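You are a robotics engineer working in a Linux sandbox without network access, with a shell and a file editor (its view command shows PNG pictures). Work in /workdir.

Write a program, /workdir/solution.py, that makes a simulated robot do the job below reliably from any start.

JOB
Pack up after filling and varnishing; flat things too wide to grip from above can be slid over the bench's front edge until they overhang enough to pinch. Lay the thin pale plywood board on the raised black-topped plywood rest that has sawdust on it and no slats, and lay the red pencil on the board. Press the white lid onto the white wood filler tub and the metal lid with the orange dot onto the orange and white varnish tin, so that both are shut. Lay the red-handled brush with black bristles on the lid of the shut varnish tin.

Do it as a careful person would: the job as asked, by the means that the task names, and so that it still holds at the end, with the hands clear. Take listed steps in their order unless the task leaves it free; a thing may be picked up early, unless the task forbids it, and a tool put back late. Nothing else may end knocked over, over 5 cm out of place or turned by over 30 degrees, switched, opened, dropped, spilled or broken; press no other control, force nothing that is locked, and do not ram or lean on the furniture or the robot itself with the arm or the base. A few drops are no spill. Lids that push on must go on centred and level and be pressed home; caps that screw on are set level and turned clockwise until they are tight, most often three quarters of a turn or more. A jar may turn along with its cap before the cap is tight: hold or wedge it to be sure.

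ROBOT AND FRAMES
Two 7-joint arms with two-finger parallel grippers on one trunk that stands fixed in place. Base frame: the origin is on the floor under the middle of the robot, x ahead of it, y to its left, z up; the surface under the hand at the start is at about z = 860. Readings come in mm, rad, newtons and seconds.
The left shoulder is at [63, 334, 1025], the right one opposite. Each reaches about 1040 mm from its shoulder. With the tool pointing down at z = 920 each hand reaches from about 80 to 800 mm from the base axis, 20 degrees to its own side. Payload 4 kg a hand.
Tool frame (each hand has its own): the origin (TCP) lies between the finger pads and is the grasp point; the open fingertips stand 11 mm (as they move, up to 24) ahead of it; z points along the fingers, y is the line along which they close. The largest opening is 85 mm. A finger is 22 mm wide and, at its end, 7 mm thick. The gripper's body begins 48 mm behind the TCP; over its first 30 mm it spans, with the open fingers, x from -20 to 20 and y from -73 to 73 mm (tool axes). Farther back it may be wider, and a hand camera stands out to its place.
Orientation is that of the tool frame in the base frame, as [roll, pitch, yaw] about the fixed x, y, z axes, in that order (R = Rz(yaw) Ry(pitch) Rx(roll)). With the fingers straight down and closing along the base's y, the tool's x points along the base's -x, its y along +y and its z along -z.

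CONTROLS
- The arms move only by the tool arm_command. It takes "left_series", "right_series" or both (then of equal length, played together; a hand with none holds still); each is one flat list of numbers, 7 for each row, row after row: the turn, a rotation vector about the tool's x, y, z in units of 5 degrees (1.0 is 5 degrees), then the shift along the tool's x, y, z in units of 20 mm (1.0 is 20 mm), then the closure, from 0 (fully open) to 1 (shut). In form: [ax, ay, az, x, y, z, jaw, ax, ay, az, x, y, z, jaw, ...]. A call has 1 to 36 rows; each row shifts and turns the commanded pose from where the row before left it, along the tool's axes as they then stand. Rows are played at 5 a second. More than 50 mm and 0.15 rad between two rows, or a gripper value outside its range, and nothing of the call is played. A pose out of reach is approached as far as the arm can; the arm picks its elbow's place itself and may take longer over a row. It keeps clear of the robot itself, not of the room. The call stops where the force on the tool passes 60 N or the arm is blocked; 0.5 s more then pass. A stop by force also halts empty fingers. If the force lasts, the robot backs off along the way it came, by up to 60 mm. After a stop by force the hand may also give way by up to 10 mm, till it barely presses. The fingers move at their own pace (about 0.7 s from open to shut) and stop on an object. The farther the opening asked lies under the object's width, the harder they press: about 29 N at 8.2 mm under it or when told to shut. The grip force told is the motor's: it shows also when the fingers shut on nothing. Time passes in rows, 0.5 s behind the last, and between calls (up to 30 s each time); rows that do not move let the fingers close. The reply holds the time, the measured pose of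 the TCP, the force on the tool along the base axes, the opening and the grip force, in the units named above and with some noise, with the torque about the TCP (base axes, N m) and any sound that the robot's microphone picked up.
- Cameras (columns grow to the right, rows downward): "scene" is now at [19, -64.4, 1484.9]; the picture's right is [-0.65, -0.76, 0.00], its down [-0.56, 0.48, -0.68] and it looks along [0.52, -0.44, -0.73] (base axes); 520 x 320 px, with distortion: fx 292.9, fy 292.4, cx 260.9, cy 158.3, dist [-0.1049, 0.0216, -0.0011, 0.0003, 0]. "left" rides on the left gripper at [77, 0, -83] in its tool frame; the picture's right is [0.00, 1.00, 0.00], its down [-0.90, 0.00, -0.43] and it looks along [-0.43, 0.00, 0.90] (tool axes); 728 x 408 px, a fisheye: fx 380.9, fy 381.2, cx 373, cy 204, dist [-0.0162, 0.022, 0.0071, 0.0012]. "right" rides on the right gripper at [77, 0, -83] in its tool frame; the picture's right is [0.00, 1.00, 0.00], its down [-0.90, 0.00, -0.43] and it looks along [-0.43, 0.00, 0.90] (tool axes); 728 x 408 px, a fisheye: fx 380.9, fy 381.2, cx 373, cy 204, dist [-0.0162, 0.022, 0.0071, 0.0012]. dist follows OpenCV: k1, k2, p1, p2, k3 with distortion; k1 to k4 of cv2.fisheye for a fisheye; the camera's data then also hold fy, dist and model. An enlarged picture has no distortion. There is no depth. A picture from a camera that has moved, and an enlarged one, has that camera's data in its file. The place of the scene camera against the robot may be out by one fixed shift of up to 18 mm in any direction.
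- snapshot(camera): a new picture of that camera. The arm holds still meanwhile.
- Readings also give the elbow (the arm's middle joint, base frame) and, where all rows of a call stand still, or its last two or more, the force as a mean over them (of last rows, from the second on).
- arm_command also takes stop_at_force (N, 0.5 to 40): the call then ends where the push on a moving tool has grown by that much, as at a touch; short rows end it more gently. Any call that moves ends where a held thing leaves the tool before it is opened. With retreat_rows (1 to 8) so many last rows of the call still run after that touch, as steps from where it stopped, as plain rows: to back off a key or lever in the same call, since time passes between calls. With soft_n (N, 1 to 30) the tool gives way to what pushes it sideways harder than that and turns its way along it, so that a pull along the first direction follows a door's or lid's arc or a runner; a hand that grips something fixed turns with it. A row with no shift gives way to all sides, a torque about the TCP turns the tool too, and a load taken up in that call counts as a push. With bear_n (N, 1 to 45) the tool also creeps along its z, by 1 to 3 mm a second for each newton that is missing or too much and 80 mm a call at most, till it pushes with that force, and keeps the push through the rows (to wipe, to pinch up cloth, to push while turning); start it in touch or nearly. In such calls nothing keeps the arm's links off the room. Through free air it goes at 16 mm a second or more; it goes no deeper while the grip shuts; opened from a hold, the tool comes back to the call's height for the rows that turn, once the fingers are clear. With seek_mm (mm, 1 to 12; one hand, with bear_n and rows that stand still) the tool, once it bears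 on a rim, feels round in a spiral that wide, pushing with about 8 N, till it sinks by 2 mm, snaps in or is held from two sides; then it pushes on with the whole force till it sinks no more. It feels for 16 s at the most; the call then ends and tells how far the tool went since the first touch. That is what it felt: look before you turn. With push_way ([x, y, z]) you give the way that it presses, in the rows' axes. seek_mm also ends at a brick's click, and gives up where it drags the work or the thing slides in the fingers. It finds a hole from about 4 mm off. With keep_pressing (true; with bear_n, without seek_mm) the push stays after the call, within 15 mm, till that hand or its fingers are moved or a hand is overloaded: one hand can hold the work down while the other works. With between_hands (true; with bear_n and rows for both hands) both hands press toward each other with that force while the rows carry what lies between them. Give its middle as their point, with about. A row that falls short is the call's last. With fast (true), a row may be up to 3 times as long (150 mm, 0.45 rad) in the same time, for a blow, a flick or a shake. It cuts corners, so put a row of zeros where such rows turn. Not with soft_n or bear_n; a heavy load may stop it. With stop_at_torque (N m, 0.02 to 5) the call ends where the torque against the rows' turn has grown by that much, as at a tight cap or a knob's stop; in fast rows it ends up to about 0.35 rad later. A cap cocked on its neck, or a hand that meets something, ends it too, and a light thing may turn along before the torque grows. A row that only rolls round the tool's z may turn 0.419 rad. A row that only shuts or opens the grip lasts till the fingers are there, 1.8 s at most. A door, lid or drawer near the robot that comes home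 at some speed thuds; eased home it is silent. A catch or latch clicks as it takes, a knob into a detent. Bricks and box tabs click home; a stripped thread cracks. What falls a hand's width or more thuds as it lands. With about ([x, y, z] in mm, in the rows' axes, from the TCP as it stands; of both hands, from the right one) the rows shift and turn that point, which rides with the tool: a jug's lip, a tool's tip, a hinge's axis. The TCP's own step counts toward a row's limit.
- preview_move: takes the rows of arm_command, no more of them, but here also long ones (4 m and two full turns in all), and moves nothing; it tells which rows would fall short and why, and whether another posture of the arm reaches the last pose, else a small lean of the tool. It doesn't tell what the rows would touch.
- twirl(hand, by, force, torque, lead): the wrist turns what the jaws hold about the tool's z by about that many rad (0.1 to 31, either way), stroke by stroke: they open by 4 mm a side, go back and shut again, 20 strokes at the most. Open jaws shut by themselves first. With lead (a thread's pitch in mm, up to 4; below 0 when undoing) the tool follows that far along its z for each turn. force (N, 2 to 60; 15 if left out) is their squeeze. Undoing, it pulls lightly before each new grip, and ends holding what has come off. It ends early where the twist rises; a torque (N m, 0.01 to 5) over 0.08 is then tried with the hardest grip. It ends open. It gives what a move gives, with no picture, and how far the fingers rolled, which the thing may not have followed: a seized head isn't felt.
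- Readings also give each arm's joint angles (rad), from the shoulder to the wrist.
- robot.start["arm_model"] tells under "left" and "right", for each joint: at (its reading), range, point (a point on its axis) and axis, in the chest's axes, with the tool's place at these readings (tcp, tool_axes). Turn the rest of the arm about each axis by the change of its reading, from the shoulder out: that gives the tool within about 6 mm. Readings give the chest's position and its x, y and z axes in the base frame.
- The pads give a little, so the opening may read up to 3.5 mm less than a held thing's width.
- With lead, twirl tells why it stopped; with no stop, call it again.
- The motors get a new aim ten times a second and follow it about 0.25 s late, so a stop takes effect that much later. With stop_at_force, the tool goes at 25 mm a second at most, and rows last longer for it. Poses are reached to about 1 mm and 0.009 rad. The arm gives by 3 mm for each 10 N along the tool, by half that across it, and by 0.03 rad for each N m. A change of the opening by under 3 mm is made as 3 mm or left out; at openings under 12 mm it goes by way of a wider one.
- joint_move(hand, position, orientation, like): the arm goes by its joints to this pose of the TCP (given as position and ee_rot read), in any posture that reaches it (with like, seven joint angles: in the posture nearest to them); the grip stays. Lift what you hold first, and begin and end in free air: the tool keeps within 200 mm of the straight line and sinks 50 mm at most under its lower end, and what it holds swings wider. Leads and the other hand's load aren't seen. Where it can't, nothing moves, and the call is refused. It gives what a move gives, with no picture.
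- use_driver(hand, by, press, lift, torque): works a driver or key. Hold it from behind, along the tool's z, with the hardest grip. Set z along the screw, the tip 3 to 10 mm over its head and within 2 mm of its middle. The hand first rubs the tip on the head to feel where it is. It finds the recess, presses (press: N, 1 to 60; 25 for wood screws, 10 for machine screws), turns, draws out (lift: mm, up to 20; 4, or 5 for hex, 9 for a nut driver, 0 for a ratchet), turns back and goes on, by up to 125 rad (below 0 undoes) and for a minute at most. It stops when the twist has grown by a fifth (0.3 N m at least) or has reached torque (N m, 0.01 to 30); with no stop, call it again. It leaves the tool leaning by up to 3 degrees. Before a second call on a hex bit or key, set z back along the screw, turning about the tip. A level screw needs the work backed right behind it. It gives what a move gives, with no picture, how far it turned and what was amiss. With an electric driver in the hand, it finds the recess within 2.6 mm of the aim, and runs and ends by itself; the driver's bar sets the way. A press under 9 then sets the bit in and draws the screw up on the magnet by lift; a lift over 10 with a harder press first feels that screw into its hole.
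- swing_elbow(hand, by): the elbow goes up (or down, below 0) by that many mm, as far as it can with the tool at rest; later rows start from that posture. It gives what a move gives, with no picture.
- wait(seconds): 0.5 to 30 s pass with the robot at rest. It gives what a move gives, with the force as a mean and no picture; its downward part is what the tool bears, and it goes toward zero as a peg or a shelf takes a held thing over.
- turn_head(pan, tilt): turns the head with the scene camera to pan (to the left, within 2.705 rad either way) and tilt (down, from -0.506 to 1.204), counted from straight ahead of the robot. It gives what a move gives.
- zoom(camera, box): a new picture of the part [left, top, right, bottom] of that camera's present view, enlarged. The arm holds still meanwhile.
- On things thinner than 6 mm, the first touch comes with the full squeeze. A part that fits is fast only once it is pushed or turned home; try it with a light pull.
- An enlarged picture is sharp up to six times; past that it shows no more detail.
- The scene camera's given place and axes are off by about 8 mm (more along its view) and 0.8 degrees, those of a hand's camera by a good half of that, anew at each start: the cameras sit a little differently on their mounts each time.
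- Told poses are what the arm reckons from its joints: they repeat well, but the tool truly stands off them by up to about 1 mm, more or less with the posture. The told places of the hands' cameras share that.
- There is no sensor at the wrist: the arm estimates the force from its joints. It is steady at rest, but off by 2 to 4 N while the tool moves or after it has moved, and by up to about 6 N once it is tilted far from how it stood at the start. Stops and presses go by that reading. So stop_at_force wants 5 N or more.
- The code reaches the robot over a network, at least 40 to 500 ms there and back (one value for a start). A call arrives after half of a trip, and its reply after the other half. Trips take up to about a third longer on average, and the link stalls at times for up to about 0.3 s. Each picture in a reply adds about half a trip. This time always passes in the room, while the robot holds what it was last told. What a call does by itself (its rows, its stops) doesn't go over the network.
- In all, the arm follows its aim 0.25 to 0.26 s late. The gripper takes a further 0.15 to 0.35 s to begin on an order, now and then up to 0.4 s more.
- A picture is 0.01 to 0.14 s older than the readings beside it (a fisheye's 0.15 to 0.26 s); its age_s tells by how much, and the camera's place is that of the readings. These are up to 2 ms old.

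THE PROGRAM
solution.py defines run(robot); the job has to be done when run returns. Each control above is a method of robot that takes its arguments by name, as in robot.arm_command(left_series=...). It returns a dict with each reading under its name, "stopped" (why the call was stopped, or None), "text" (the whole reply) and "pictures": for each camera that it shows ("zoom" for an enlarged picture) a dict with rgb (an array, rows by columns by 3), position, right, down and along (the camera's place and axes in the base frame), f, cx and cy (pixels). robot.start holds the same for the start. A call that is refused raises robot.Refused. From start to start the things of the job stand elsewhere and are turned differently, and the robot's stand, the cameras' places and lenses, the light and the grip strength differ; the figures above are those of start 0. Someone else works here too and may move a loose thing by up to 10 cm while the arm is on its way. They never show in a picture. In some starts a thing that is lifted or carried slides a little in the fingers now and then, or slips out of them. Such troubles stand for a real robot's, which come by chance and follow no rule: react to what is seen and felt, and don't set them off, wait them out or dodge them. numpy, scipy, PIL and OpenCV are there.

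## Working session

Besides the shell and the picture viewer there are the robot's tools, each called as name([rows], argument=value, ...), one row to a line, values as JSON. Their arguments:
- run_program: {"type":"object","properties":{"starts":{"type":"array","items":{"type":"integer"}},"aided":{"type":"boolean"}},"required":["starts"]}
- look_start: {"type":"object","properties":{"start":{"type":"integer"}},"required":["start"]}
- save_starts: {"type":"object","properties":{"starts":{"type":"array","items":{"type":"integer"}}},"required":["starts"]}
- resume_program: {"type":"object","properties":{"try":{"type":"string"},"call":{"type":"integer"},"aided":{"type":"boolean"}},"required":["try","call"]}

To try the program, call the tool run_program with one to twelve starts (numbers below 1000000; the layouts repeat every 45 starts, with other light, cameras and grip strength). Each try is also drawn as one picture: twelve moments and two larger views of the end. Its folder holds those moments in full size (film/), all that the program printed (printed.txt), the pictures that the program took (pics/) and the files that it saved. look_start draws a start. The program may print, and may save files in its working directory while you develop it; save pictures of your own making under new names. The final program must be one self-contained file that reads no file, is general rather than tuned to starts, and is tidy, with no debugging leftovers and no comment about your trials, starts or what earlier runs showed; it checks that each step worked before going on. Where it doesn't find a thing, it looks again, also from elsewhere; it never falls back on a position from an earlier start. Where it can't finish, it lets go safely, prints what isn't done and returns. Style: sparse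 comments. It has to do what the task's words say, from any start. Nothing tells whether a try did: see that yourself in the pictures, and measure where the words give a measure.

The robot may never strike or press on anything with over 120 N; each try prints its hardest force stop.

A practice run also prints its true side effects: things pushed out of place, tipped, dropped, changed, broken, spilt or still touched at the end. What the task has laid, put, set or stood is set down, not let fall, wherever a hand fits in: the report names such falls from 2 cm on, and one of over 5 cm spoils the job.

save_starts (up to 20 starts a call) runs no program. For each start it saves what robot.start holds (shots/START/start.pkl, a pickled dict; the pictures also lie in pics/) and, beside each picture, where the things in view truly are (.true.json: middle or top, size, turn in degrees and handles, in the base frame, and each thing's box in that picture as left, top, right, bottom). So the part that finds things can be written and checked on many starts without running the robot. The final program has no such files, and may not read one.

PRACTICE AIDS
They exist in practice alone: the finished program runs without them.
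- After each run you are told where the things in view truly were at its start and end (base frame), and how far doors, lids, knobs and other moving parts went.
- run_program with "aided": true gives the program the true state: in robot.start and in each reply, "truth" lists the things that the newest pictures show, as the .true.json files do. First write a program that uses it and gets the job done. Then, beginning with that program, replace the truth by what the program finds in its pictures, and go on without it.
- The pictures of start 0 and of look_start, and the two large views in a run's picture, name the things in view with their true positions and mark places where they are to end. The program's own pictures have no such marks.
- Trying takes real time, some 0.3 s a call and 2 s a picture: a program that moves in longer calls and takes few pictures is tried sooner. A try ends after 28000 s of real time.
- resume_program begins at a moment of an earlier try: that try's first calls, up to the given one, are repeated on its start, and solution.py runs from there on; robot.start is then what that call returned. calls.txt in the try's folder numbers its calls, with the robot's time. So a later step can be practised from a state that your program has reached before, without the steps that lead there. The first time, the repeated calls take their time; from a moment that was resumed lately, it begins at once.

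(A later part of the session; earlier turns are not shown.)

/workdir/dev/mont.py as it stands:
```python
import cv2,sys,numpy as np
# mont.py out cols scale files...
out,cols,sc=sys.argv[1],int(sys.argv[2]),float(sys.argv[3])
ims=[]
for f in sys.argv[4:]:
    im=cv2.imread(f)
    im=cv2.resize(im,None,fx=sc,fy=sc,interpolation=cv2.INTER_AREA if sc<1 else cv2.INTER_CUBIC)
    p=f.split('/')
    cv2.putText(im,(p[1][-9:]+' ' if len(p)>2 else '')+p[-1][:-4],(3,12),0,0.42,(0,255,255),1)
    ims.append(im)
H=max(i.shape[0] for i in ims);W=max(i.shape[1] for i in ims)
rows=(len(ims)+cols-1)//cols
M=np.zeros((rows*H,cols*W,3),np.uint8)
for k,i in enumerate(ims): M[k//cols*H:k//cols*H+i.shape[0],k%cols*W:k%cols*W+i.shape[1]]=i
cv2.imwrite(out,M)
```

View /workdir/pics/m1.png

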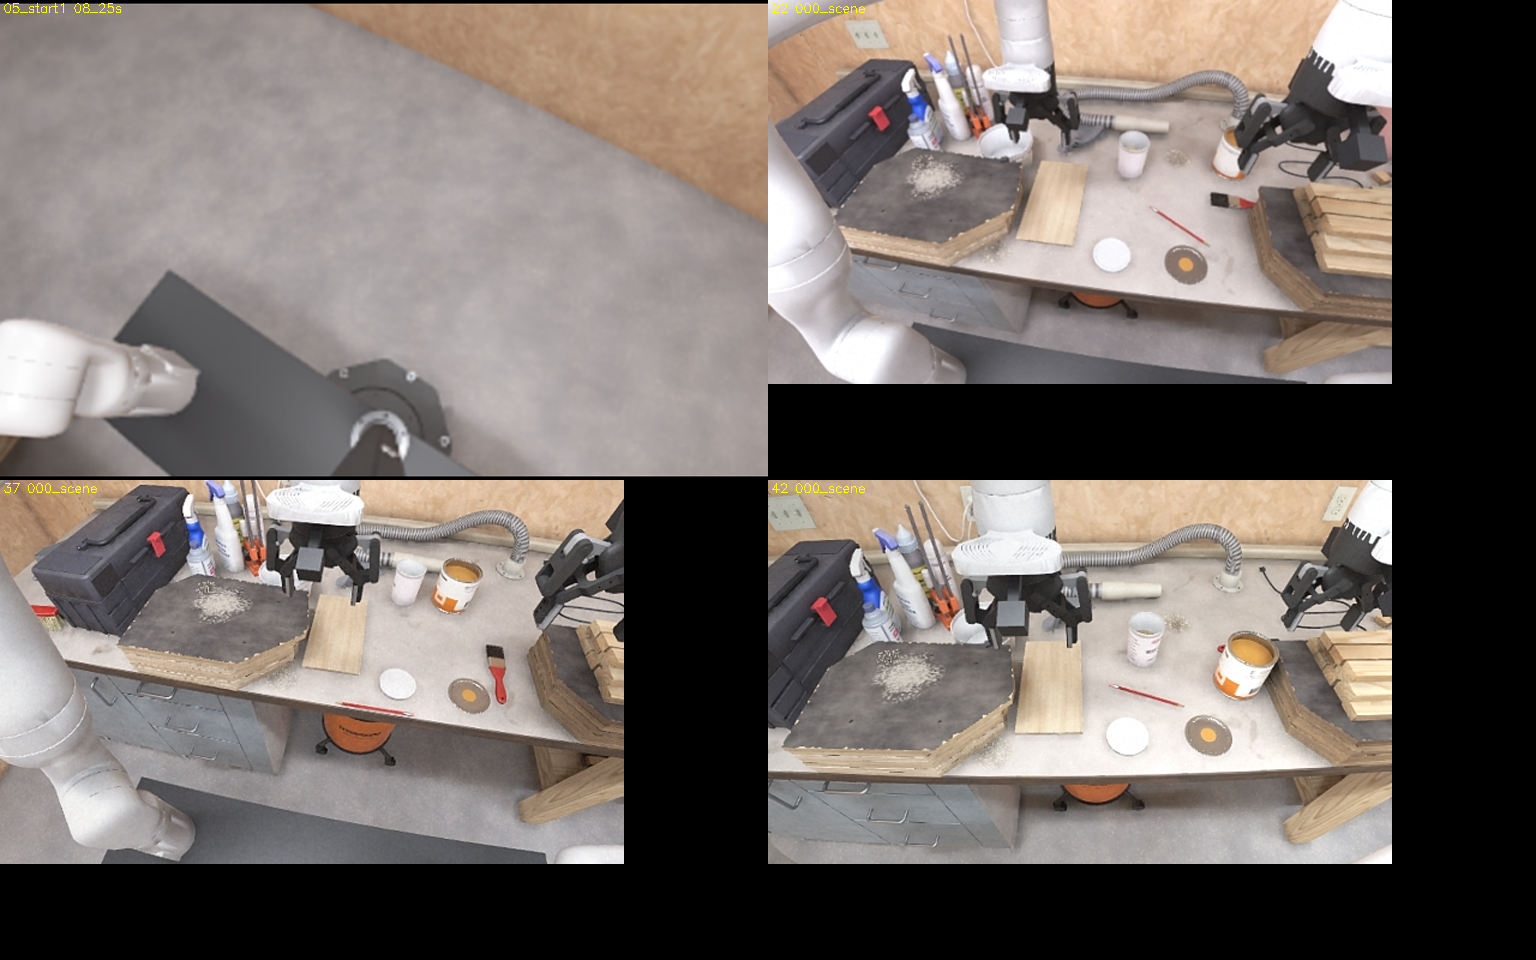

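```bash
cd /workdir; mkdir -p src; cat > dev/kin0.py <<'E'
import numpy as np
from scipy.spatial.transform import Rotation as Rot

def unit(v):
    v = np.asarray(v, float)
    return v/(np.linalg.norm(v, axis=-1, keepdims=True)+1e-12)

def skew(a):
    return np.array([[0, -a[2], a[1]], [a[2], 0, -a[0]], [-a[1], a[0], 0.]])

def spin(axis, angle):
    K = skew(axis); a = np.asarray(angle, float)[..., None, None]
    return np.eye(3)+np.sin(a)*K+(1-np.cos(a))*(K@K)

class Chain:
    def __init__(self, start, hand):
        m = start['arm_model'][hand]
        C = np.array(start['chest axes'], float); c = np.array(start['chest position'], float)
        self.at = np.array(m['at']); self.lo, self.hi = np.array(m['range']).T
        self.point = np.array(m['point'])@C+c; self.axis = unit(np.array(m['axis'])@C)
        self.tcp = np.array(m['tcp'])@C+c; self.tool = (np.array(m['tool_axes'])@C).T
    def fk(self, q):
        q = np.atleast_2d(q)-self.at; n = len(q)
        R = np.tile(np.eye(3), (n, 1, 1)); t = np.zeros((n, 3)); P = np.empty((n, 7, 3)); A = np.empty((n, 7, 3))
        for j in range(7):
            P[:, j] = R@self.point[j]+t; A[:, j] = R@self.axis[j]
            R = R@spin(self.axis[j], q[:, j]); t = P[:, j]-R@self.point[j]
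        return P, A, R@self.tcp+t, R@self.tool
E
cat > dev/t1.py <<'E'
import sys,re; sys.path.insert(0,'dev')
from common import *; from kin0 import *
np.set_printoptions(precision=3,suppress=True,linewidth=150)
st=pickle.load(open('shots/1/start.pkl','rb'))
for h in ['left','right']:
    ch=Chain(st,h); P,A,p,R=ch.fk(np.zeros(7)); print(np.hstack([P[0],A[0]]),p,R)
txt=open('runs/005_start1/printed.txt').read()
Q=[st['right_joint angles']]+[eval(x) for x in re.findall(r'right_joint angles: (.*)',txt)]
X=[st['right_position']]+[eval(x) for x in re.findall(r'right_position: (.*)',txt)]
for q,x in zip(Q,X):
    P,A,p,R=ch.fk(q); S,E,W=P[0,1],P[0,3],P[0,5]
    n=unit(W-S); up=unit(np.array([0,0,1.])-n*n[2]); side=np.cross(n,up)
    print(np.array(q),p[0]-x,np.degrees(np.arctan2((E-S)@side,(E-S)@up)),E)
E
python3 dev/t1.py
```

```text
[[  59.966  329.888  896.3      0.       0.      -1.   ]
 [  59.945  335.269 1024.7      0.       1.       0.   ]
 [  59.975  341.6   1235.071    0.      -0.       1.   ]
 [  59.995  335.249 1445.482    0.       1.       0.   ]
 [  60.001  328.864 1653.832   -0.      -0.       1.   ]
 [  59.942  328.662 1759.81     0.       1.       0.   ]
 [  59.879  328.511 1927.31    -0.      -0.       1.   ]] [[  59.819  328.45  2069.31 ]] [[[-1. -0. -0.]
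  [ 0. -1. -0.]
  [-0. -0.  1.]]]
[[  59.834 -330.112  896.3      0.       0.       1.   ]
 [  59.864 -335.52  1024.7      0.       1.       0.   ]
 [  59.842 -341.847 1235.084    0.       0.      -1.   ]
 [  59.773 -335.532 1445.447    0.       1.      -0.   ]
 [  59.76  -329.087 1653.924    0.      -0.      -1.   ]
 [  59.723 -328.927 1759.871    0.       1.      -0.   ]
 [  59.78  -328.766 1927.371    0.      -0.      -1.   ]] [[  59.862 -328.823 2069.371]] [[[-1. -0. -0.]
  [ 0. -1.  0.]
  [-0.  0.  1.]]]
[ 1.904 -0.365  1.236  1.475  0.353  1.778  2.527] [ 0.252 -0.636 -0.263] 36.4892450450951 [ 116.205 -463.653 1419.841]
[ 2.69  -0.632  1.89   1.587  0.611  1.374  2.274] [-0.525 -0.592 -0.357] 40.773295578839495 [ 285.065 -424.198 1367.709]
[ 2.314 -0.552  1.777  2.033  0.625  1.072  2.307] [ 0.099 -0.213 -0.194] 36.42435719693899 [ 215.098 -479.925 1386.185]
[ 2.934 -0.621  1.976  1.829  0.635  1.131  1.955] [ 0.147 -0.637 -0.208] 36.282931147477626 [ 297.673 -365.75  1370.259]
[ 2.679 -0.611  1.874  1.389  0.571  1.55   2.386] [-0.025 -0.68   0.012] 42.09165091365366 [ 277.458 -423.506 1372.769]
[ 2.925 -0.888  2.014  0.862  0.791  1.728  2.594] [ 0.035 -0.106 -0.158] 52.023652343336316 [ 378.179 -385.468 1294.59 ]
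[ 3.061 -1.087  1.656  0.489  1.262  1.951  2.691] [-0.013  0.125  0.242] 79.33836520165322 [ 429.134 -347.735 1225.95 ]
[ 2.009 -1.112  0.862  1.864  1.117  1.475  2.717] [-0.478  0.148 -0.188] 101.56705826880483 [ 225.81  -666.593 1215.273]
[ 2.007 -1.112  0.862  1.864  1.117  1.475  2.717] [-0.357 -0.634 -0.288] 101.56705826880481 [ 225.137 -666.924 1215.273]
```

```bash
cd /workdir; cat > dev/x.py <<'E'
import numpy as np, time, pickle
from scipy.spatial.transform import Rotation as Rot
np.set_printoptions(precision=2,suppress=True,linewidth=170)
DOWN = np.diag([-1., 1, -1])
def rz(d): return Rot.from_euler('z', d, degrees=True).as_matrix()
def ry(d): return Rot.from_euler('y', d, degrees=True).as_matrix()
def rx(d): return Rot.from_euler('x', d, degrees=True).as_matrix()
def level(yaw, side):
    # side=+1: camera on the tool's left
    z = np.array([1., 0, 0]); x = np.array([0, side, 0.])
    return rz(yaw)@np.stack([x, np.cross(z, x), z], 1)
class X:
    def __init__(s, robot):
        s.robot = robot; s.r = robot.start; s.log = []
        if 'left_position' not in s.r: s.r = robot.wait(seconds=0.5)
        s.jaw = {h: 1. if s.r[h+'_grasp_force'] > 10 else float(np.clip(1-s.r[h+'_gripper_width']/85, 0, 1)) for h in ('left', 'right')}
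        s.cmd = {h: s.pose(h) for h in s.jaw}
    def pose(s, h):
        return np.array(s.r[h+'_position'], float), Rot.from_euler('xyz', s.r[h+'_ee_rot']).as_matrix()
    def show(s, h, tag=''):
        r = s.r; p, R = s.pose(h)
        extra = {k: v for k, v in r.items() if not k.startswith(('left_', 'right_', 'chest', 'head')) and 'joints allow' not in k and k not in ('text', 'truth', 'pictures', 'clock', 'stopped')}
        print(f"{r['clock']:6.1f} {tag} {h[0]} p{p} e{p-s.cmd[h][0]} r{np.degrees(Rot.from_matrix(R@s.cmd[h][1].T).as_rotvec()).round(1)} F{r[h+'_contact_force']} w{r[h+'_gripper_width']} g{r[h+'_grasp_force']} q{np.array(r[h+'_joint angles'])}", r['stopped'] or '', extra or '')
    def go(s, h, p1=None, R1=None, w=None, d=None, step=40, turn=0.13, hold=0, measured=False, tag='', **kw):
        p, R = s.pose(h) if measured else s.cmd[h]
        p1 = s.cmd[h][0] if p1 is None else np.array(p1, float)
        if d is not None: p1 = p1+d
        R1 = s.cmd[h][1] if R1 is None else R1
        if w is not None: s.jaw[h] = 1-w/85
        rv = Rot.from_matrix(R.T@R1).as_rotvec()
        n = max(1, int(np.ceil(max(np.linalg.norm(p1-p)/step, np.linalg.norm(rv)/turn))))
        out = []
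        for i in range(n):
            Ri = R@Rot.from_rotvec(rv*i/n).as_matrix()
            out.append(list(np.degrees(rv/n)/5)+list(Ri.T@(p1-p)/n/20)+[s.jaw[h]])
        out += [[0]*6+[s.jaw[h]]]*hold
        q0 = s.r[h+'_joint angles']
        for i in range(0, len(out), 36):
            s.r = s.robot.arm_command(**{h+'_series': [float(x) for x in np.ravel(out[i:i+36])]}, **kw)
            if s.r['stopped']: break
        s.log.append((h, q0, p1, R1, n, hold, s.r[h+'_joint angles'], s.r['stopped']))
        pickle.dump(s.log, open('log.pkl', 'wb'))
        s.cmd[h] = (p1, R1); s.show(h, tag)
        if s.r['stopped'] or 'bear_n' in kw: s.cmd[h] = s.pose(h)
        return s.r
    def jm(s, h, p, R, like=None):
        kw = {} if like is None else dict(like=[float(x) for x in like])
        try:
            s.r = s.robot.joint_move(hand=h, position=[float(x) for x in p], orientation=[float(x) for x in Rot.from_matrix(R).as_euler('xyz')], **kw)
        except s.robot.Refused as e:
            print('REFUSED', e); return False
        s.cmd[h] = (np.array(p, float), R); s.show(h, 'JM'); return True
    def snap(s, c):
        r = s.robot.snapshot(camera=c); s.t = r.get('truth'); return r['pictures'][c]
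    def true(s, name, cam=None):
        if cam: s.snap(cam); T = s.t
        else: T = s.r.get('truth', [])
        for t in T:
            if t['name'] == name:
                print('   TRUE', name, t['centre'], t.get('yaw'), t.get('tilt'), t.get('foot_top_z')); return np.array(t['centre'])
        print('   TRUE', name, 'not shown')
E
cat > dev/e2.py <<'E'
def run(robot):
    import os
    print(os.getcwd(), os.listdir('.'), os.path.exists('/workdir/dev'))
    x = X(robot)
    x.go('left', [400, 250, 1200], rz(30)@ry(60)@DOWN); x.snap('left')
    x.go('left', [330, 120, 1100], rz(15)@ry(50)@DOWN); x.snap('left')
    x.go('left', [400, 400, 1200], DOWN)
    h = 'right'
    x.go(h, [540, -200, 950], DOWN)
    for i in range(3): x.go(h, d=[0, 0, 0], tag='zero')
    for w in (0, 20, 40, 60, 85):
        x.go(h, [540, -200, 897], DOWN, w=w, hold=5)
        x.snap(h)
        x.go(h, d=[0, 0, -36], step=1, stop_at_force=5, tag='touch')
        x.go(h, hold=3, tag='hold')
        x.go(h, d=[0, 0, 5], hold=3, tag='up5')
    x.go(h, [475, -270, 930], DOWN, w=40)
    x.go(h, [475, -270, 890], DOWN)
    x.true('lid', h)
    x.go(h, hold=8, bear_n=6, tag='bear')
    x.go(h, d=[-40, 0, 0], step=6, bear_n=6, tag='drag')
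    x.true('lid', h)
    x.go(h, d=[0, 0, 50])
    x.true('lid', h)
    x.go(h, [460-25, -100, 930], DOWN, w=85, hold=4)
    x.go(h, [460-45, -100, 874], DOWN, step=10)
    x.true('filler tub lid', h)
    x.go(h, [460-20, -100, 874], DOWN, step=4)
    x.true('filler tub lid', h)
    x.go(h, w=79, hold=5)
    x.true('filler tub lid', h)
    x.go(h, d=[0, 0, 15], step=5)
    x.true('filler tub lid', h)
E
cat dev/x.py dev/e2.py > solution.py
```

```text
(no output)
```

run_program(starts=[1], aided=true)

```text
start 1: the program ran to its end; ended at 86 s after 51 calls; force stops 0; side effects: none; picture: runs/006_start1/film.png
truly, at the start (base frame, mm): plywood shim middle [604.0, 62.0, 864.0], turned -90.0 degrees; left plywood rest top [510.0, 330.0, 970.0], turned -90.0 degrees; wood filler tub middle [773.0, -165.0, 917.0], turned 113.0 degrees; wood varnish tin middle [720.0, -290.0, 918.0], turned -90.0 degrees; glue brush middle [720.0, -407.0, 867.0], turned -13.0 degrees; lid middle [460.0, -270.0, 862.0], turned -90.0 degrees; pencil middle [624.0, -118.0, 864.0], turned 80.0 degrees; spare clamp pad middle [625.0, 187.0, 974.0], turned -65.0 degrees; filler tub lid middle [460.0, -100.0, 865.0], turned -90.0 degrees; sanded pine slat middle [463.0, -652.0, 1000.0], turned -90.0 degrees; sanded pine slat middle [434.0, -652.0, 980.0], turned -90.0 degrees; rough cut pine slat middle [493.0, -658.0, 1020.0], turned -90.0 degrees; sanded pine slat middle [475.0, -656.0, 980.0], turned -90.0 degrees; rough cut pine slat middle [534.0, -654.0, 1020.0], turned -90.0 degrees; sanded pine slat middle [505.0, -661.0, 1000.0], turned -90.0 degrees; sanded pine slat middle [517.0, -652.0, 980.0], turned -90.0 degrees
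truly, at the end (base frame, mm): plywood shim middle [604.0, 62.0, 864.0], turned -90.0 degrees; left plywood rest top [510.0, 330.0, 970.0], turned -90.0 degrees; wood filler tub middle [773.0, -165.0, 917.0], turned 113.0 degrees; wood varnish tin middle [720.0, -290.0, 918.0], turned -90.0 degrees; glue brush middle [720.0, -407.0, 867.0], turned -13.0 degrees; lid middle [427.0, -270.0, 862.0], turned -90.0 degrees; pencil middle [624.0, -118.0, 864.0], turned 80.0 degrees; filler tub lid middle [461.0, -102.0, 865.0], turned -90.0 degrees; spare clamp pad middle [625.0, 187.0, 974.0], turned -65.0 degrees; grey shop rag middle [848.0, 34.0, 874.0], its own corners [[774.0, 95.0, 880.0], [827.0, 35.0, 861.0], [885.0, -52.0, 861.0], [924.0, 68.0, 872.0]], 40% lying open; white pail middle [730.0, 228.0, 903.0], turned -90.0 degrees; rubbing alcohol bottle middle [710.0, 475.0, 939.0], turned -55.0 degrees
rce on the tool changed by as much as was asked; the commanded pose now lies on the row's line, as far along as the tool got {'stopped in row 29 (right hand)': "the force on the tool changed by as much as was asked; the commanded pose now lies on the row's line, as far along as the tool got"}
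  63.6 hold r p[ 540.2 -200.   871.3] e[0. 0. 0.] r[0. 0. 0.] F[-0.4, -0.1, 0.8] w85.1 g0.6 q[ 2.75 -0.91  2.01  1.61  0.87  1.21  2.2 ]  
  65.1 up5 r p[ 540.1 -199.7  875.7] e[-0.1  0.3 -0.6] r[ 0.1 -0.  -0. ] F[0.6, -0.2, 0.1] w84.7 g0.1 q[ 2.75 -0.9   2.    1.61  0.86  1.22  2.21]  
  66.6  r p[ 474.5 -269.7  930. ] e[-0.5  0.3  0. ] r[-0.2 -0.4  0.3] F[0.7, 0.2, -0.3] w39.9 g0.1 q[ 2.45 -0.72  1.83  1.81  0.76  1.22  2.3 ]  
  67.6  r p[ 474.8 -269.7  890. ] e[-0.2  0.3  0. ] r[-0.3 -0.2  0.3] F[1.2, -1.3, 0.5] w39.9 g0.2 q[ 2.49 -0.78  1.89  1.87  0.84  1.14  2.24]  
   TRUE lid [460.0, -270.0, 862.0] -90.0 0 [860.0, 863.0]
  70.5 bear r p[ 474.8 -269.4  885.8] e[-0.2  0.6 -4.2] r[-0.2 -0.3  0.3] F[0.2, -2.7, 5.5] w40.3 g0.5 q[ 2.49 -0.79  1.9   1.87  0.85  1.13  2.23]  
  72.6 drag r p[ 436.6 -269.4  885.7] e[ 1.8  0.  -0.1] r[ 0.1 -0.1 -0.2] F[3.6, 0.3, 7.1] w40.3 g0.3 q[ 2.43 -0.74  1.84  2.    0.84  1.08  2.17]  
   TRUE lid [427.0, -270.0, 862.0] -90.0 0 [860.0, 863.0]
  74.2  r p[ 435.1 -269.8  933.2] e[-1.5 -0.4 -2.5] r[ 0.  -0.1  0. ] F[-0.3, -2.3, 0.0] w39.9 g0.1 q[ 2.37 -0.69  1.73  1.93  0.74  1.19  2.23]  
   TRUE lid [427.0, -270.0, 862.0] -90.0 0 [860.0, 863.0]
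  77.1  r p[ 433.1 -100.6  927.6] e[-1.9 -0.6 -2.4] r[ 0.1  0.2 -0.1] F[0.3, -1.0, 0.6] w85.1 g0.0 q[ 2.91 -0.73  1.91  1.74  0.73  1.22  1.94]  
  79.0  r p[ 412.6 -100.2  872. ] e[-2.4 -0.2 -2. ] r[ 0.1  0.2 -0.1] F[0.5, -0.5, -0.9] w85.1 g0.2 q[ 2.96 -0.78  1.98  1.88  0.82  1.07  1.83]  
   TRUE filler tub lid [460.0, -100.0, 865.0] -90.0 0 [860.0, 869.0]
  81.5  r p[ 438.2 -100.5  872.3] e[-1.8 -0.5 -1.7] r[ 0.1  0.2 -0.1] F[0.8, 0.1, 1.0] w85.1 g0.0 q[ 2.95 -0.81  1.99  1.81  0.83  1.11  1.87]  
   TRUE filler tub lid [460.0, -100.0, 865.0] -90.0 0 [860.0, 869.0]
  84.2  r p[ 438.2 -100.3  872.6] e[-1.8 -0.3 -1.4] r[ 0.   0.1 -0.1] F[0.9, -0.5, 3.8] w83.6 g19.6 q[ 2.95 -0.81  1.99  1.81  0.83  1.11  1.87]  
   TRUE filler tub lid [461.0, -101.0, 865.0] -90.0 0 [860.0, 870.0]
  86.0  r p[ 438.5 -100.5  887.1] e[-1.5 -0.5 -1.9] r[ 0.   0.1 -0.1] F[0.4, 0.3, 0.5] w78.3 g0.0 q[ 2.94 -0.79  1.97  1.79  0.8   1.13  1.9 ]  
   TRUE filler tub lid [461.0, -102.0, 865.0] -90.0 0 [860.0, 869.0]
```

```bash
cd /workdir; head -32 runs/006_start1/printed.txt | cut -c1-150 | sed 's/ q\[.*//'; ls runs/006_start1 runs/006_start1/pics | grep -v json | tr '\n' ' '; python3 dev/mont.py pics/m1.png 2 1 $(ls runs/006_start1/pics/*left.png | tail -2) $(ls runs/006_start1/pics/*right.png | sed -n '2p;4p') $(ls runs/006_start1/pics/*right.png | tail -2)
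```

```text
/workdir/runs/006_start1 ['.link', 'solution.py', 'printed.txt', 'pics'] True
   2.8  l p[ 386.5  156.2 1181.1] e[-13.5 -93.8 -18.9] r[  7.8 -28.8 -13. ] F[1.5, -0.2, -0.1] w85.1 g0.0
   4.9  l p[ 351.2   54.4 1038.1] e[ 21.2 -65.6 -61.9] r[  7.5 -28.6 -13.3] F[0.1, 0.4, 0.4] w85.1 g0.1
   8.5  l p[ 413.9  300.3 1207.3] e[ 13.9 -99.7   7.3] r[  7.6 -28.5 -13. ] F[0.4, -1.0, 0.9] w85.1 g0.1
  10.9  r p[ 540.  -200.2  950.6] e[ 0.  -0.2  0.6] r[-0.1  0.2  0. ] F[-0.9, 0.1, -0.6] w85.1 g0.1
  11.8 zero r p[ 540.  -200.3  950.4] e[ 0.  -0.3  0.4] r[ 0.  -0.1 -0. ] F[-0.8, -0.3, -0.5] w85.1 g0.0
  12.8 zero r p[ 540.  -200.3  950.4] e[ 0.  -0.3  0.4] r[ 0.  -0.1 -0. ] F[-0.8, -0.3, -0.5] w85.1 g0.0
  13.7 zero r p[ 540.  -200.3  950.4] e[ 0.  -0.3  0.4] r[ 0.  -0.1 -0. ] F[-0.8, -0.3, -0.5] w85.1 g0.0
  15.9  r p[ 540.  -200.2  897.1] e[ 0.  -0.2  0.1] r[-0.1 -0.1 -0.1] F[-0.9, 0.0, -0.4] w0.0 g33.8
  20.4 touch r p[ 539.9 -200.2  884.2] e[-0.1 -0.2 23.2] r[-0.1 -0.1 -0.1] F[-0.9, -1.0, 0.5] w0.0 g33.4
  21.9 hold r p[ 540.1 -200.1  884.2] e[0.2 0.1 0. ] r[0. 0. 0.] F[-0.7, -0.8, -0.1] w0.0 g33.8
  23.5 up5 r p[ 539.7 -200.2  889.1] e[-0.2  0.  -0.1] r[0. 0. 0.] F[-0.3, -1.2, -0.3] w0.0 g34.1
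  25.4  r p[ 539.8 -200.1  897.1] e[-0.2 -0.1  0.1] r[-0.1 -0.1 -0.1] F[-0.4, -1.2, -0.5] w20.1 g0.1
  29.9 touch r p[ 540.1 -200.1  884.6] e[ 0.1 -0.1 23.6] r[-0.1 -0.1 -0.1] F[0.1, -1.3, 0.2] w20.1 g0.1
  31.5 hold r p[ 540.2 -200.   884.6] e[0.1 0.1 0. ] r[0. 0. 0.] F[0.4, -1.1, -0.4] w20.1 g0.1
  33.0 up5 r p[ 540.4 -200.3  889.6] e[ 0.3 -0.2  0. ] r[0. 0. 0.] F[0.4, -1.1, -0.3] w20.1 g0.1
  35.0  r p[ 540.  -200.   897.2] e[0.  0.  0.2] r[0.2 0.1 0.2] F[0.1, -1.4, -0.4] w39.9 g0.0
  39.6 touch r p[ 540.4 -199.7  882.9] e[ 0.4  0.3 21.9] r[0.1 0.1 0.2] F[-1.0, -1.4, 1.1] w39.9 g0.1
  41.1 hold r p[ 540.5 -199.6  882.9] e[0.1 0.1 0. ] r[0. 0. 0.] F[-0.8, -1.3, 0.9] w39.9 g0.0
  42.6 up5 r p[ 540.2 -199.7  887.8] e[-0.2  0.  -0.1] r[ 0.1  0.  -0. ] F[-0.4, -1.0, 0.4] w39.9 g0.0
  44.6  r p[ 539.5 -199.8  897. ] e[-0.5  0.2  0. ] r[0.2 0.1 0.2] F[0.3, -0.9, -0.2] w60.0 g0.0
  50.1 touch r p[ 539.8 -200.4  879.2] e[-0.2 -0.4 18.2] r[0.1 0.1 0.2] F[-1.3, 0.4, 0.7] w60.0 g0.2
  51.7 hold r p[ 539.8 -200.4  879.3] e[0.  0.  0.1] r[0. 0. 0.] F[-1.3, 0.5, 0.4] w60.0 g0.8
  53.2 up5 r p[ 539.6 -200.3  884.6] e[-0.2  0.1  0.4] r[ 0.1  0.  -0. ] F[-1.5, 0.8, -0.8] w60.0 g0.0
  55.2  r p[ 540.2 -199.8  897.2] e[0.2 0.2 0.2] r[ 0.2  0.1 -0.3] F[-1.9, 0.1, -1.0] w84.7 g0.1
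  62.0 touch r p[ 540.2 -200.   871.3] e[ 0.2  0.  10.3] r[ 0.1  0.1 -0.3] F[-0.4, -0.1, 0.9] w85.1 g0.8
  63.6 hold r p[ 540.2 -200.   871.3] e[0. 0. 0.] r[0. 0. 0.] F[-0.4, -0.1, 0.8] w85.1 g0.6
  65.1 up5 r p[ 540.1 -199.7  875.7] e[-0.1  0.3 -0.6] r[ 0.1 -0.  -0. ] F[0.6, -0.2, 0.1] w84.7 g0.1
  66.6  r p[ 474.5 -269.7  930. ] e[-0.5  0.3  0. ] r[-0.2 -0.4  0.3] F[0.7, 0.2, -0.3] w39.9 g0.1
  67.6  r p[ 474.8 -269.7  890. ] e[-0.2  0.3  0. ] r[-0.3 -0.2  0.3] F[1.2, -1.3, 0.5] w39.9 g0.2
   TRUE lid [460.0, -270.0, 862.0] -90.0 0 [860.0, 863.0]
  70.5 bear r p[ 474.8 -269.4  885.8] e[-0.2  0.6 -4.2] r[-0.2 -0.3  0.3] F[0.2, -2.7, 5.5] w40.3 g0.5
runs/006_start1: calls.txt film film.png log.pkl pics printed.txt solution.py  runs/006_start1/pics: 000_left.png 000_right.png 000_scene.png 002_left.png 004_left.png 013_right.png 020_right.png 027_right.png 033_right.png 040_right.png 048_right.png 052_right.png 054_right.png 058_right.png 060_right.png 063_right.png 065_right.png 
```

View /workdir/pics/m1.png

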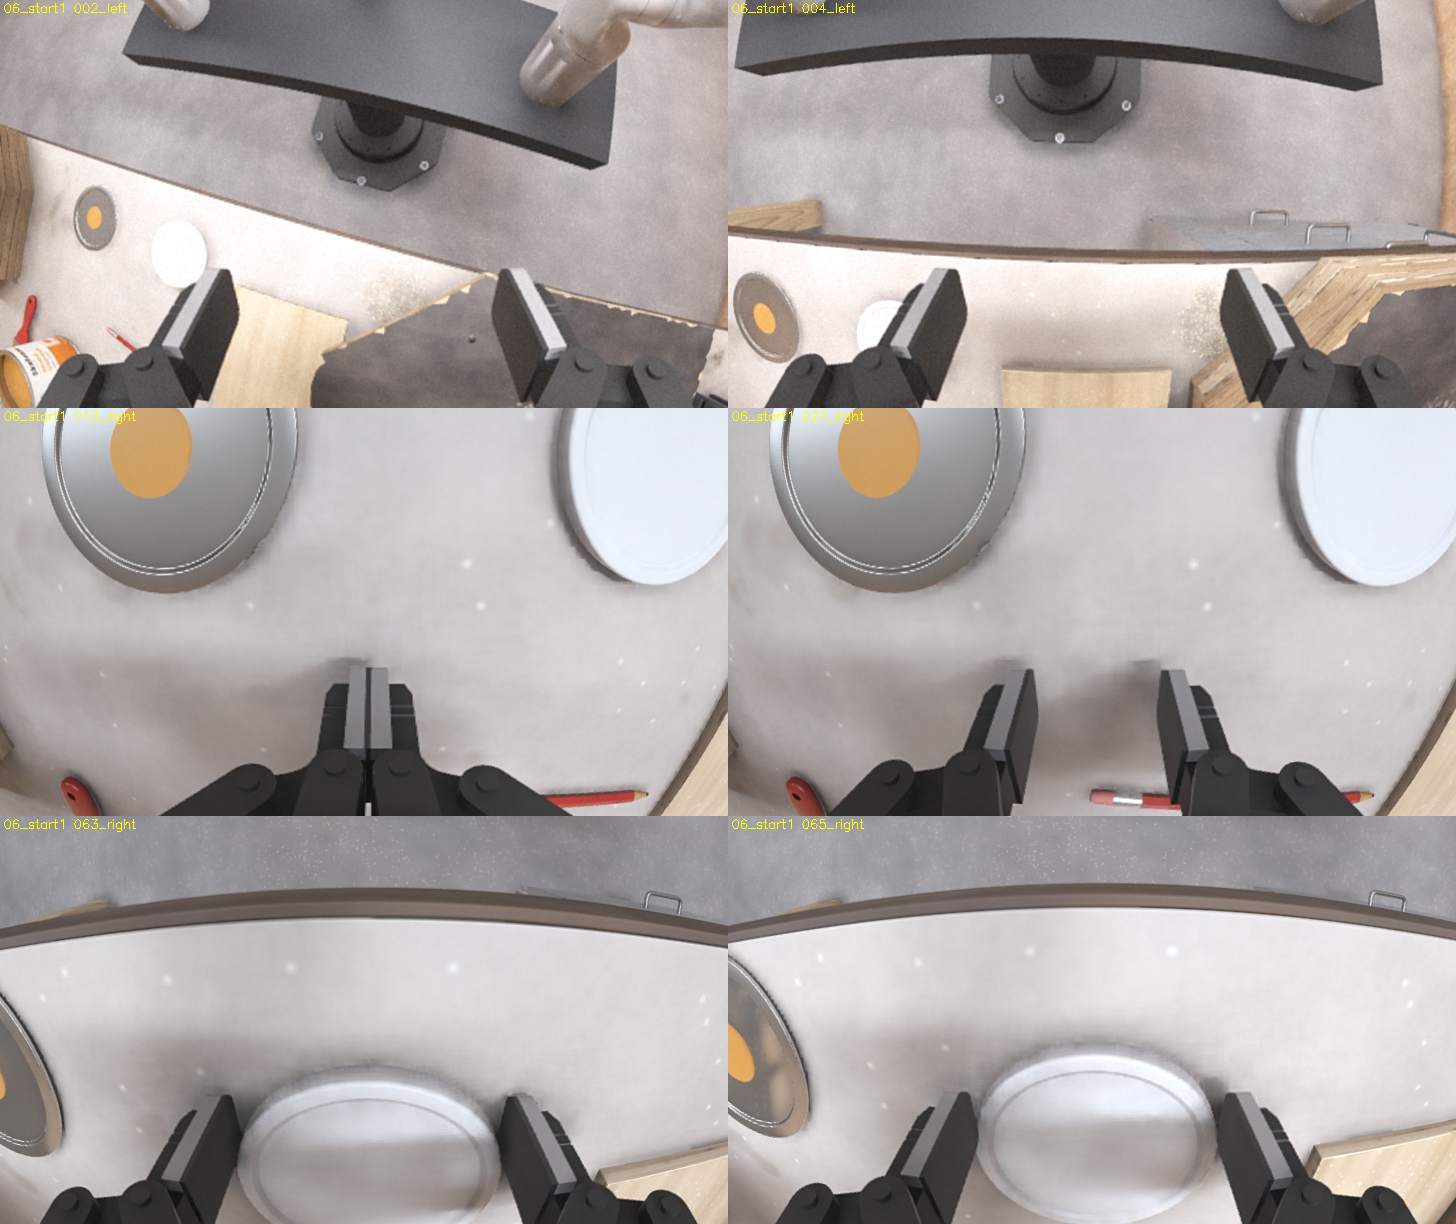

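```bash
cd /workdir; cat > dev/e3.py <<'E'
def run(robot):
    x = X(robot)
    x.go('left', [400, 300, 1250], DOWN)
    x.go('right', [400, -400, 1250], DOWN)
    R = rz(-125)@np.stack([[0,0,1.],[0,-1.,0],[1.,0,0]],1)
    x.jm('left', [400, 60, 1300], R); x.snap('left')
    x.go('left', [400, 60, 1450], R); x.snap('left')
    x.go('left', [330, 160, 1200], R); x.snap('left')
    x.jm('left', [400, 400, 1250], DOWN, like=[0,0,0,1.5,0,1.6,0])
    x.jm('right', [400, -330, 1200], rz(90)@DOWN, like=[0,0,0,1.5,0,1.6,0])
    h='right'
    for k in range(2):
        for p in ([400,-100,1200],[650,-100,1100],[650,-330,1100],[400,-330,1200]):
            x.go(h,p)
    x.go(h,hold=20)
    x.r=robot.swing_elbow(hand=h,by=-80); x.show(h,'swing')
    x.go(h,hold=20)
    for k in range(2):
        for p in ([400,-100,1200],[650,-100,1100],[650,-330,1100],[400,-330,1200]):
            x.go(h,p,step=40 if k else 10)
    for k in range(3):
        x.go(h,d=[0,0,2],step=0.1)
    x.go(h,R1=rz(170)@DOWN)
    x.go(h,R1=rz(90)@DOWN)
E
cat dev/x.py dev/e3.py > solution.py
```

```text
(no output)
```

run_program(starts=[1], aided=true)

```text
start 1: the program ran to its end; ended at 134 s after 34 calls; force stops 0; side effects: none; picture: runs/007_start1/film.png
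truly, at the start (base frame, mm): plywood shim middle [604.0, 62.0, 864.0], turned -90.0 degrees; left plywood rest top [510.0, 330.0, 970.0], turned -90.0 degrees; wood filler tub middle [773.0, -165.0, 917.0], turned 113.0 degrees; wood varnish tin middle [720.0, -290.0, 918.0], turned -90.0 degrees; glue brush middle [720.0, -407.0, 867.0], turned -13.0 degrees; lid middle [460.0, -270.0, 862.0], turned -90.0 degrees; pencil middle [624.0, -118.0, 864.0], turned 80.0 degrees; spare clamp pad middle [625.0, 187.0, 974.0], turned -65.0 degrees; filler tub lid middle [460.0, -100.0, 865.0], turned -90.0 degrees; sanded pine slat middle [463.0, -652.0, 1000.0], turned -90.0 degrees; sanded pine slat middle [434.0, -652.0, 980.0], turned -90.0 degrees; rough cut pine slat middle [493.0, -658.0, 1020.0], turned -90.0 degrees; sanded pine slat middle [475.0, -656.0, 980.0], turned -90.0 degrees; rough cut pine slat middle [534.0, -654.0, 1020.0], turned -90.0 degrees; sanded pine slat middle [505.0, -661.0, 1000.0], turned -90.0 degrees; sanded pine slat middle [517.0, -652.0, 980.0], turned -90.0 degrees
truly, at the end (base frame, mm): plywood shim middle [604.0, 62.0, 864.0], turned -90.0 degrees; left plywood rest top [510.0, 330.0, 970.0], turned -90.0 degrees; wood filler tub middle [773.0, -165.0, 917.0], turned 113.0 degrees; wood varnish tin middle [720.0, -290.0, 918.0], turned -90.0 degrees; glue brush middle [720.0, -407.0, 867.0], turned -13.0 degrees; lid middle [460.0, -270.0, 862.0], turned -90.0 degrees; pencil middle [624.0, -118.0, 864.0], turned 80.0 degrees; sanded pine slat middle [463.0, -652.0, 1000.0], turned -90.0 degrees; rough cut pine slat middle [493.0, -658.0, 1020.0], turned -90.0 degrees; alcohol bottle cap middle [710.0, 475.0, 1014.0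], turned -55.0 degrees; sanded pine slat middle [434.0, -652.0, 980.0], turned -90.0 degrees; rough cut pine slat middle [534.0, -654.0, 1020.0], turned -90.0 degrees; sanded pine slat middle [475.0, -656.0, 980.0], turned -90.0 degrees; sanded pine slat middle [505.0, -661.0, 1000.0], turned -90.0 degrees; spare clamp pad middle [625.0, 187.0, 974.0], turned -65.0 degrees; sanded pine slat middle [517.0, -652.0, 980.0], turned -90.0 degrees
truly, parts that move: toolbox latch turns from 0 (shut) to 100 (open) degrees: 0 at the start, 0 to 0 on the way, 0 at the end; toolbox handle turns from 0 (shut) to 90 (open) degrees: -0 at the start, -0 to -0 on the way, -0 at the end
3   4.2] r[-0.  -0.1 -0. ] F[-0.2, 0.7, -0.4] w85.1 g0.1 q[ 0.48  0.04  0.52  1.32 -0.02  1.79 -1.54]  
  68.8  r p[ 386.4 -330.2 1204.1] e[-13.6  -0.2   4.1] r[-0.  -0.1 -0. ] F[-0.2, 0.6, -0.4] w85.1 g0.1 q[ 0.48  0.04  0.52  1.32 -0.02  1.79 -1.54]  
  72.9 swing r p[ 386.6 -330.  1204.1] e[-13.4   0.    4.1] r[-0.1  0.  -0. ] F[0.1, 0.5, 0.2] w85.1 g0.0 q[ 1.08  0.56  2.06  1.33 -0.56  2.03 -0.79]  
  77.8  r p[ 386.4 -330.1 1204.2] e[-13.6  -0.1   4.2] r[-0.1  0.  -0. ] F[0.1, 0.5, 0.2] w85.1 g0.2 q[ 1.08  0.56  2.06  1.33 -0.56  2.03 -0.79]  
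  83.9  r p[ 386.1 -100.1 1205.4] e[-13.9  -0.1   5.4] r[-0.  -0.1 -0. ] F[0.6, -0.3, 0.0] w85.1 g0.0 q[ 1.44  0.45  1.51  1.11 -0.49  1.95 -1.7 ]  
  90.3  r p[ 637.4 -100.1 1105.7] e[-12.6  -0.1   5.7] r[ 0.2 -0.1 -0. ] F[-0.2, 0.1, 0.0] w85.1 g0.1 q[ 0.42  0.94  0.61  0.15 -0.56  2.06 -1.9 ]  
  95.6  r p[ 637.1 -330.1 1105. ] e[-12.9  -0.1   5. ] r[ 0.3 -0.  -0. ] F[0.5, -0.7, -0.7] w85.1 g0.0 q[ 0.2   0.72  0.64  0.68 -0.42  1.83 -1.38]  
 101.8  r p[ 386.3 -330.4 1204.3] e[-13.7  -0.4   4.3] r[ 0.2 -0.1  0.1] F[-0.4, -0.3, -0.2] w85.1 g0.1 q[ 0.61  0.04  0.66  1.32 -0.03  1.79 -1.53]  
 104.5  r p[ 385.9 -101.4 1205.3] e[-14.1  -1.4   5.3] r[ 0.2 -0.  -0. ] F[0.5, -0.4, 0.1] w85.1 g0.0 q[ 0.94  0.23  0.48  1.1  -0.11  1.83 -2.07]  
 107.6  r p[ 636.4  -99.8 1106.2] e[-13.6   0.2   6.2] r[ 0.2 -0.1  0.1] F[1.3, -0.1, -0.7] w85.1 g0.0 q[ 0.41  0.93  0.44  0.18 -0.4   2.05 -1.9 ]  
 110.3  r p[ 636.4 -329.7 1105.8] e[-13.6   0.3   5.8] r[ 0.2 -0.  -0. ] F[-2.3, 0.7, 0.1] w85.1 g0.0 q[ 0.15  0.7   0.46  0.68 -0.3   1.8  -1.43]  
 113.2  r p[ 386.6 -329.7 1205. ] e[-13.4   0.3   5. ] r[ 0.2 -0.  -0. ] F[1.8, -0.9, -0.8] w85.1 g0.0 q[ 0.44  0.04  0.48  1.31 -0.02  1.79 -1.54]  
 118.0  r p[ 386.7 -329.8 1207. ] e[-13.3   0.2   5. ] r[ 0.2 -0.1 -0. ] F[2.3, -1.1, -0.2] w85.1 g0.1 q[ 0.44  0.04  0.48  1.31 -0.02  1.8  -1.54]  
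 122.7  r p[ 386.9 -329.8 1209. ] e[-13.1   0.2   5. ] r[ 0.2 -0.1 -0. ] F[2.6, -1.0, -0.5] w85.1 g0.0 q[ 0.44  0.04  0.48  1.3  -0.02  1.81 -1.54]  
 127.5  r p[ 386.8 -329.6 1211. ] e[-13.2   0.4   5. ] r[ 0.2 -0.1 -0. ] F[2.6, -0.5, -0.3] w85.1 g0.0 q[ 0.44  0.04  0.48  1.29 -0.02  1.81 -1.54]  
 130.4  r p[ 386.9 -330.4 1210.9] e[-13.1  -0.4   4.9] r[ 0.2  0.1 -0.1] F[0.3, -0.3, 0.8] w85.1 g0.1 q[ 0.37  0.04  0.41  1.29 -0.02  1.81 -0.14]  
 134.1  r p[ 385.8 -329.9 1210.5] e[-14.2   0.1   4.5] r[ 0.1 -0.2 -0. ] F[0.6, -1.2, 0.2] w85.1 g0.0 q[ 0.39  0.04  0.43  1.29 -0.02  1.81 -1.54]
```

```bash
cd /workdir; cat runs/007_start1/printed.txt | sed 's/ F\[.* q/ q/;s/ r\[[^]]*\]//' | cut -c1-170; python3 dev/mont.py pics/m1.png 2 1 $(ls runs/007_start1/pics/*left.png | tail -3); ls runs/007_start1/pics/*left.png
```

```text
   2.5  l p[ 400.1  300.9 1250.1] e[0.1 0.9 0.1] q[ 0.1   0.12  0.02  1.07 -0.    1.95  3.06]  
   4.1  r p[ 400.  -400.4 1250. ] e[ 0.  -0.4  0. ] q[ 1.96 -0.42  1.48  1.08  0.47  2.05  2.88]  
   8.8 JM l p[ 400.4   60.2 1300.2] e[0.4 0.2 0.2] q[-0.08  0.55 -0.19  1.3  -1.32  2.06  1.88]  
  10.8  l p[ 399.7   59.8 1450.2] e[-0.3 -0.2  0.2] q[-0.26  0.6  -0.72  0.83 -1.25  1.91  1.31]  
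  13.3  l p[ 329.5  160.4 1199.7] e[-0.5  0.4 -0.3] q[-0.73  0.69 -0.88  1.7  -0.84  1.8   2.12]  
  27.8 JM l p[ 400.   400.1 1250.1] e[0.  0.1 0.1] q[ 0.79  0.34  1.61  1.09 -0.38  2.04 -2.5 ]  
  41.0 JM r p[ 399.8 -330.1 1199.9] e[-0.2 -0.1 -0.1] q[ 1.08  0.12  1.28  1.32 -0.11  1.79 -1.41]  
  43.7  r p[ 399.9 -100.9 1200.4] e[-0.1 -0.9  0.4] q[ 1.28  0.35  1.13  1.09 -0.33  1.87 -1.85]  
  47.3  r p[ 636.8 -100.1 1105.6] e[-13.2  -0.1   5.6] q[ 0.43  0.94  0.64  0.17 -0.57  2.06 -1.89]  {'right hand out of reach, approached as far as the arm can': 'row 7 
  50.1  r p[ 636.9 -328.9 1104.7] e[-13.1   1.1   4.7] q[ 0.22  0.72  0.66  0.68 -0.43  1.83 -1.38]  
  52.4  r p[ 386.1 -329.1 1204.5] e[-13.9   0.9   4.5] q[ 0.66  0.03  0.7   1.32 -0.02  1.79 -1.53]  
  55.1  r p[ 386.6 -101.3 1204.8] e[-13.4  -1.3   4.8] q[ 0.97  0.23  0.53  1.1  -0.12  1.83 -2.06]  
  58.2  r p[ 636.1 -100.1 1105.4] e[-13.9  -0.1   5.4] q[ 0.42  0.93  0.47  0.18 -0.42  2.05 -1.9 ]  
  61.0  r p[ 636.2 -328.7 1104.9] e[-13.8   1.3   4.9] q[ 0.18  0.71  0.53  0.68 -0.35  1.81 -1.41]  
  63.9  r p[ 386.3 -330.3 1204.2] e[-13.7  -0.3   4.2] q[ 0.48  0.04  0.52  1.32 -0.02  1.79 -1.54]  
  68.8  r p[ 386.4 -330.2 1204.1] e[-13.6  -0.2   4.1] q[ 0.48  0.04  0.52  1.32 -0.02  1.79 -1.54]  
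  72.9 swing r p[ 386.6 -330.  1204.1] e[-13.4   0.    4.1] q[ 1.08  0.56  2.06  1.33 -0.56  2.03 -0.79]  
  77.8  r p[ 386.4 -330.1 1204.2] e[-13.6  -0.1   4.2] q[ 1.08  0.56  2.06  1.33 -0.56  2.03 -0.79]  
  83.9  r p[ 386.1 -100.1 1205.4] e[-13.9  -0.1   5.4] q[ 1.44  0.45  1.51  1.11 -0.49  1.95 -1.7 ]  
  90.3  r p[ 637.4 -100.1 1105.7] e[-12.6  -0.1   5.7] q[ 0.42  0.94  0.61  0.15 -0.56  2.06 -1.9 ]  
  95.6  r p[ 637.1 -330.1 1105. ] e[-12.9  -0.1   5. ] q[ 0.2   0.72  0.64  0.68 -0.42  1.83 -1.38]  
 101.8  r p[ 386.3 -330.4 1204.3] e[-13.7  -0.4   4.3] q[ 0.61  0.04  0.66  1.32 -0.03  1.79 -1.53]  
 104.5  r p[ 385.9 -101.4 1205.3] e[-14.1  -1.4   5.3] q[ 0.94  0.23  0.48  1.1  -0.11  1.83 -2.07]  
 107.6  r p[ 636.4  -99.8 1106.2] e[-13.6   0.2   6.2] q[ 0.41  0.93  0.44  0.18 -0.4   2.05 -1.9 ]  
 110.3  r p[ 636.4 -329.7 1105.8] e[-13.6   0.3   5.8] q[ 0.15  0.7   0.46  0.68 -0.3   1.8  -1.43]  
 113.2  r p[ 386.6 -329.7 1205. ] e[-13.4   0.3   5. ] q[ 0.44  0.04  0.48  1.31 -0.02  1.79 -1.54]  
 118.0  r p[ 386.7 -329.8 1207. ] e[-13.3   0.2   5. ] q[ 0.44  0.04  0.48  1.31 -0.02  1.8  -1.54]  
 122.7  r p[ 386.9 -329.8 1209. ] e[-13.1   0.2   5. ] q[ 0.44  0.04  0.48  1.3  -0.02  1.81 -1.54]  
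 127.5  r p[ 386.8 -329.6 1211. ] e[-13.2   0.4   5. ] q[ 0.44  0.04  0.48  1.29 -0.02  1.81 -1.54]  
 130.4  r p[ 386.9 -330.4 1210.9] e[-13.1  -0.4   4.9] q[ 0.37  0.04  0.41  1.29 -0.02  1.81 -0.14]  
 134.1  r p[ 385.8 -329.9 1210.5] e[-14.2   0.1   4.5] q[ 0.39  0.04  0.43  1.29 -0.02  1.81 -1.54]  
runs/007_start1/pics/000_left.png
runs/007_start1/pics/005_left.png
runs/007_start1/pics/007_left.png
runs/007_start1/pics/009_left.png
```

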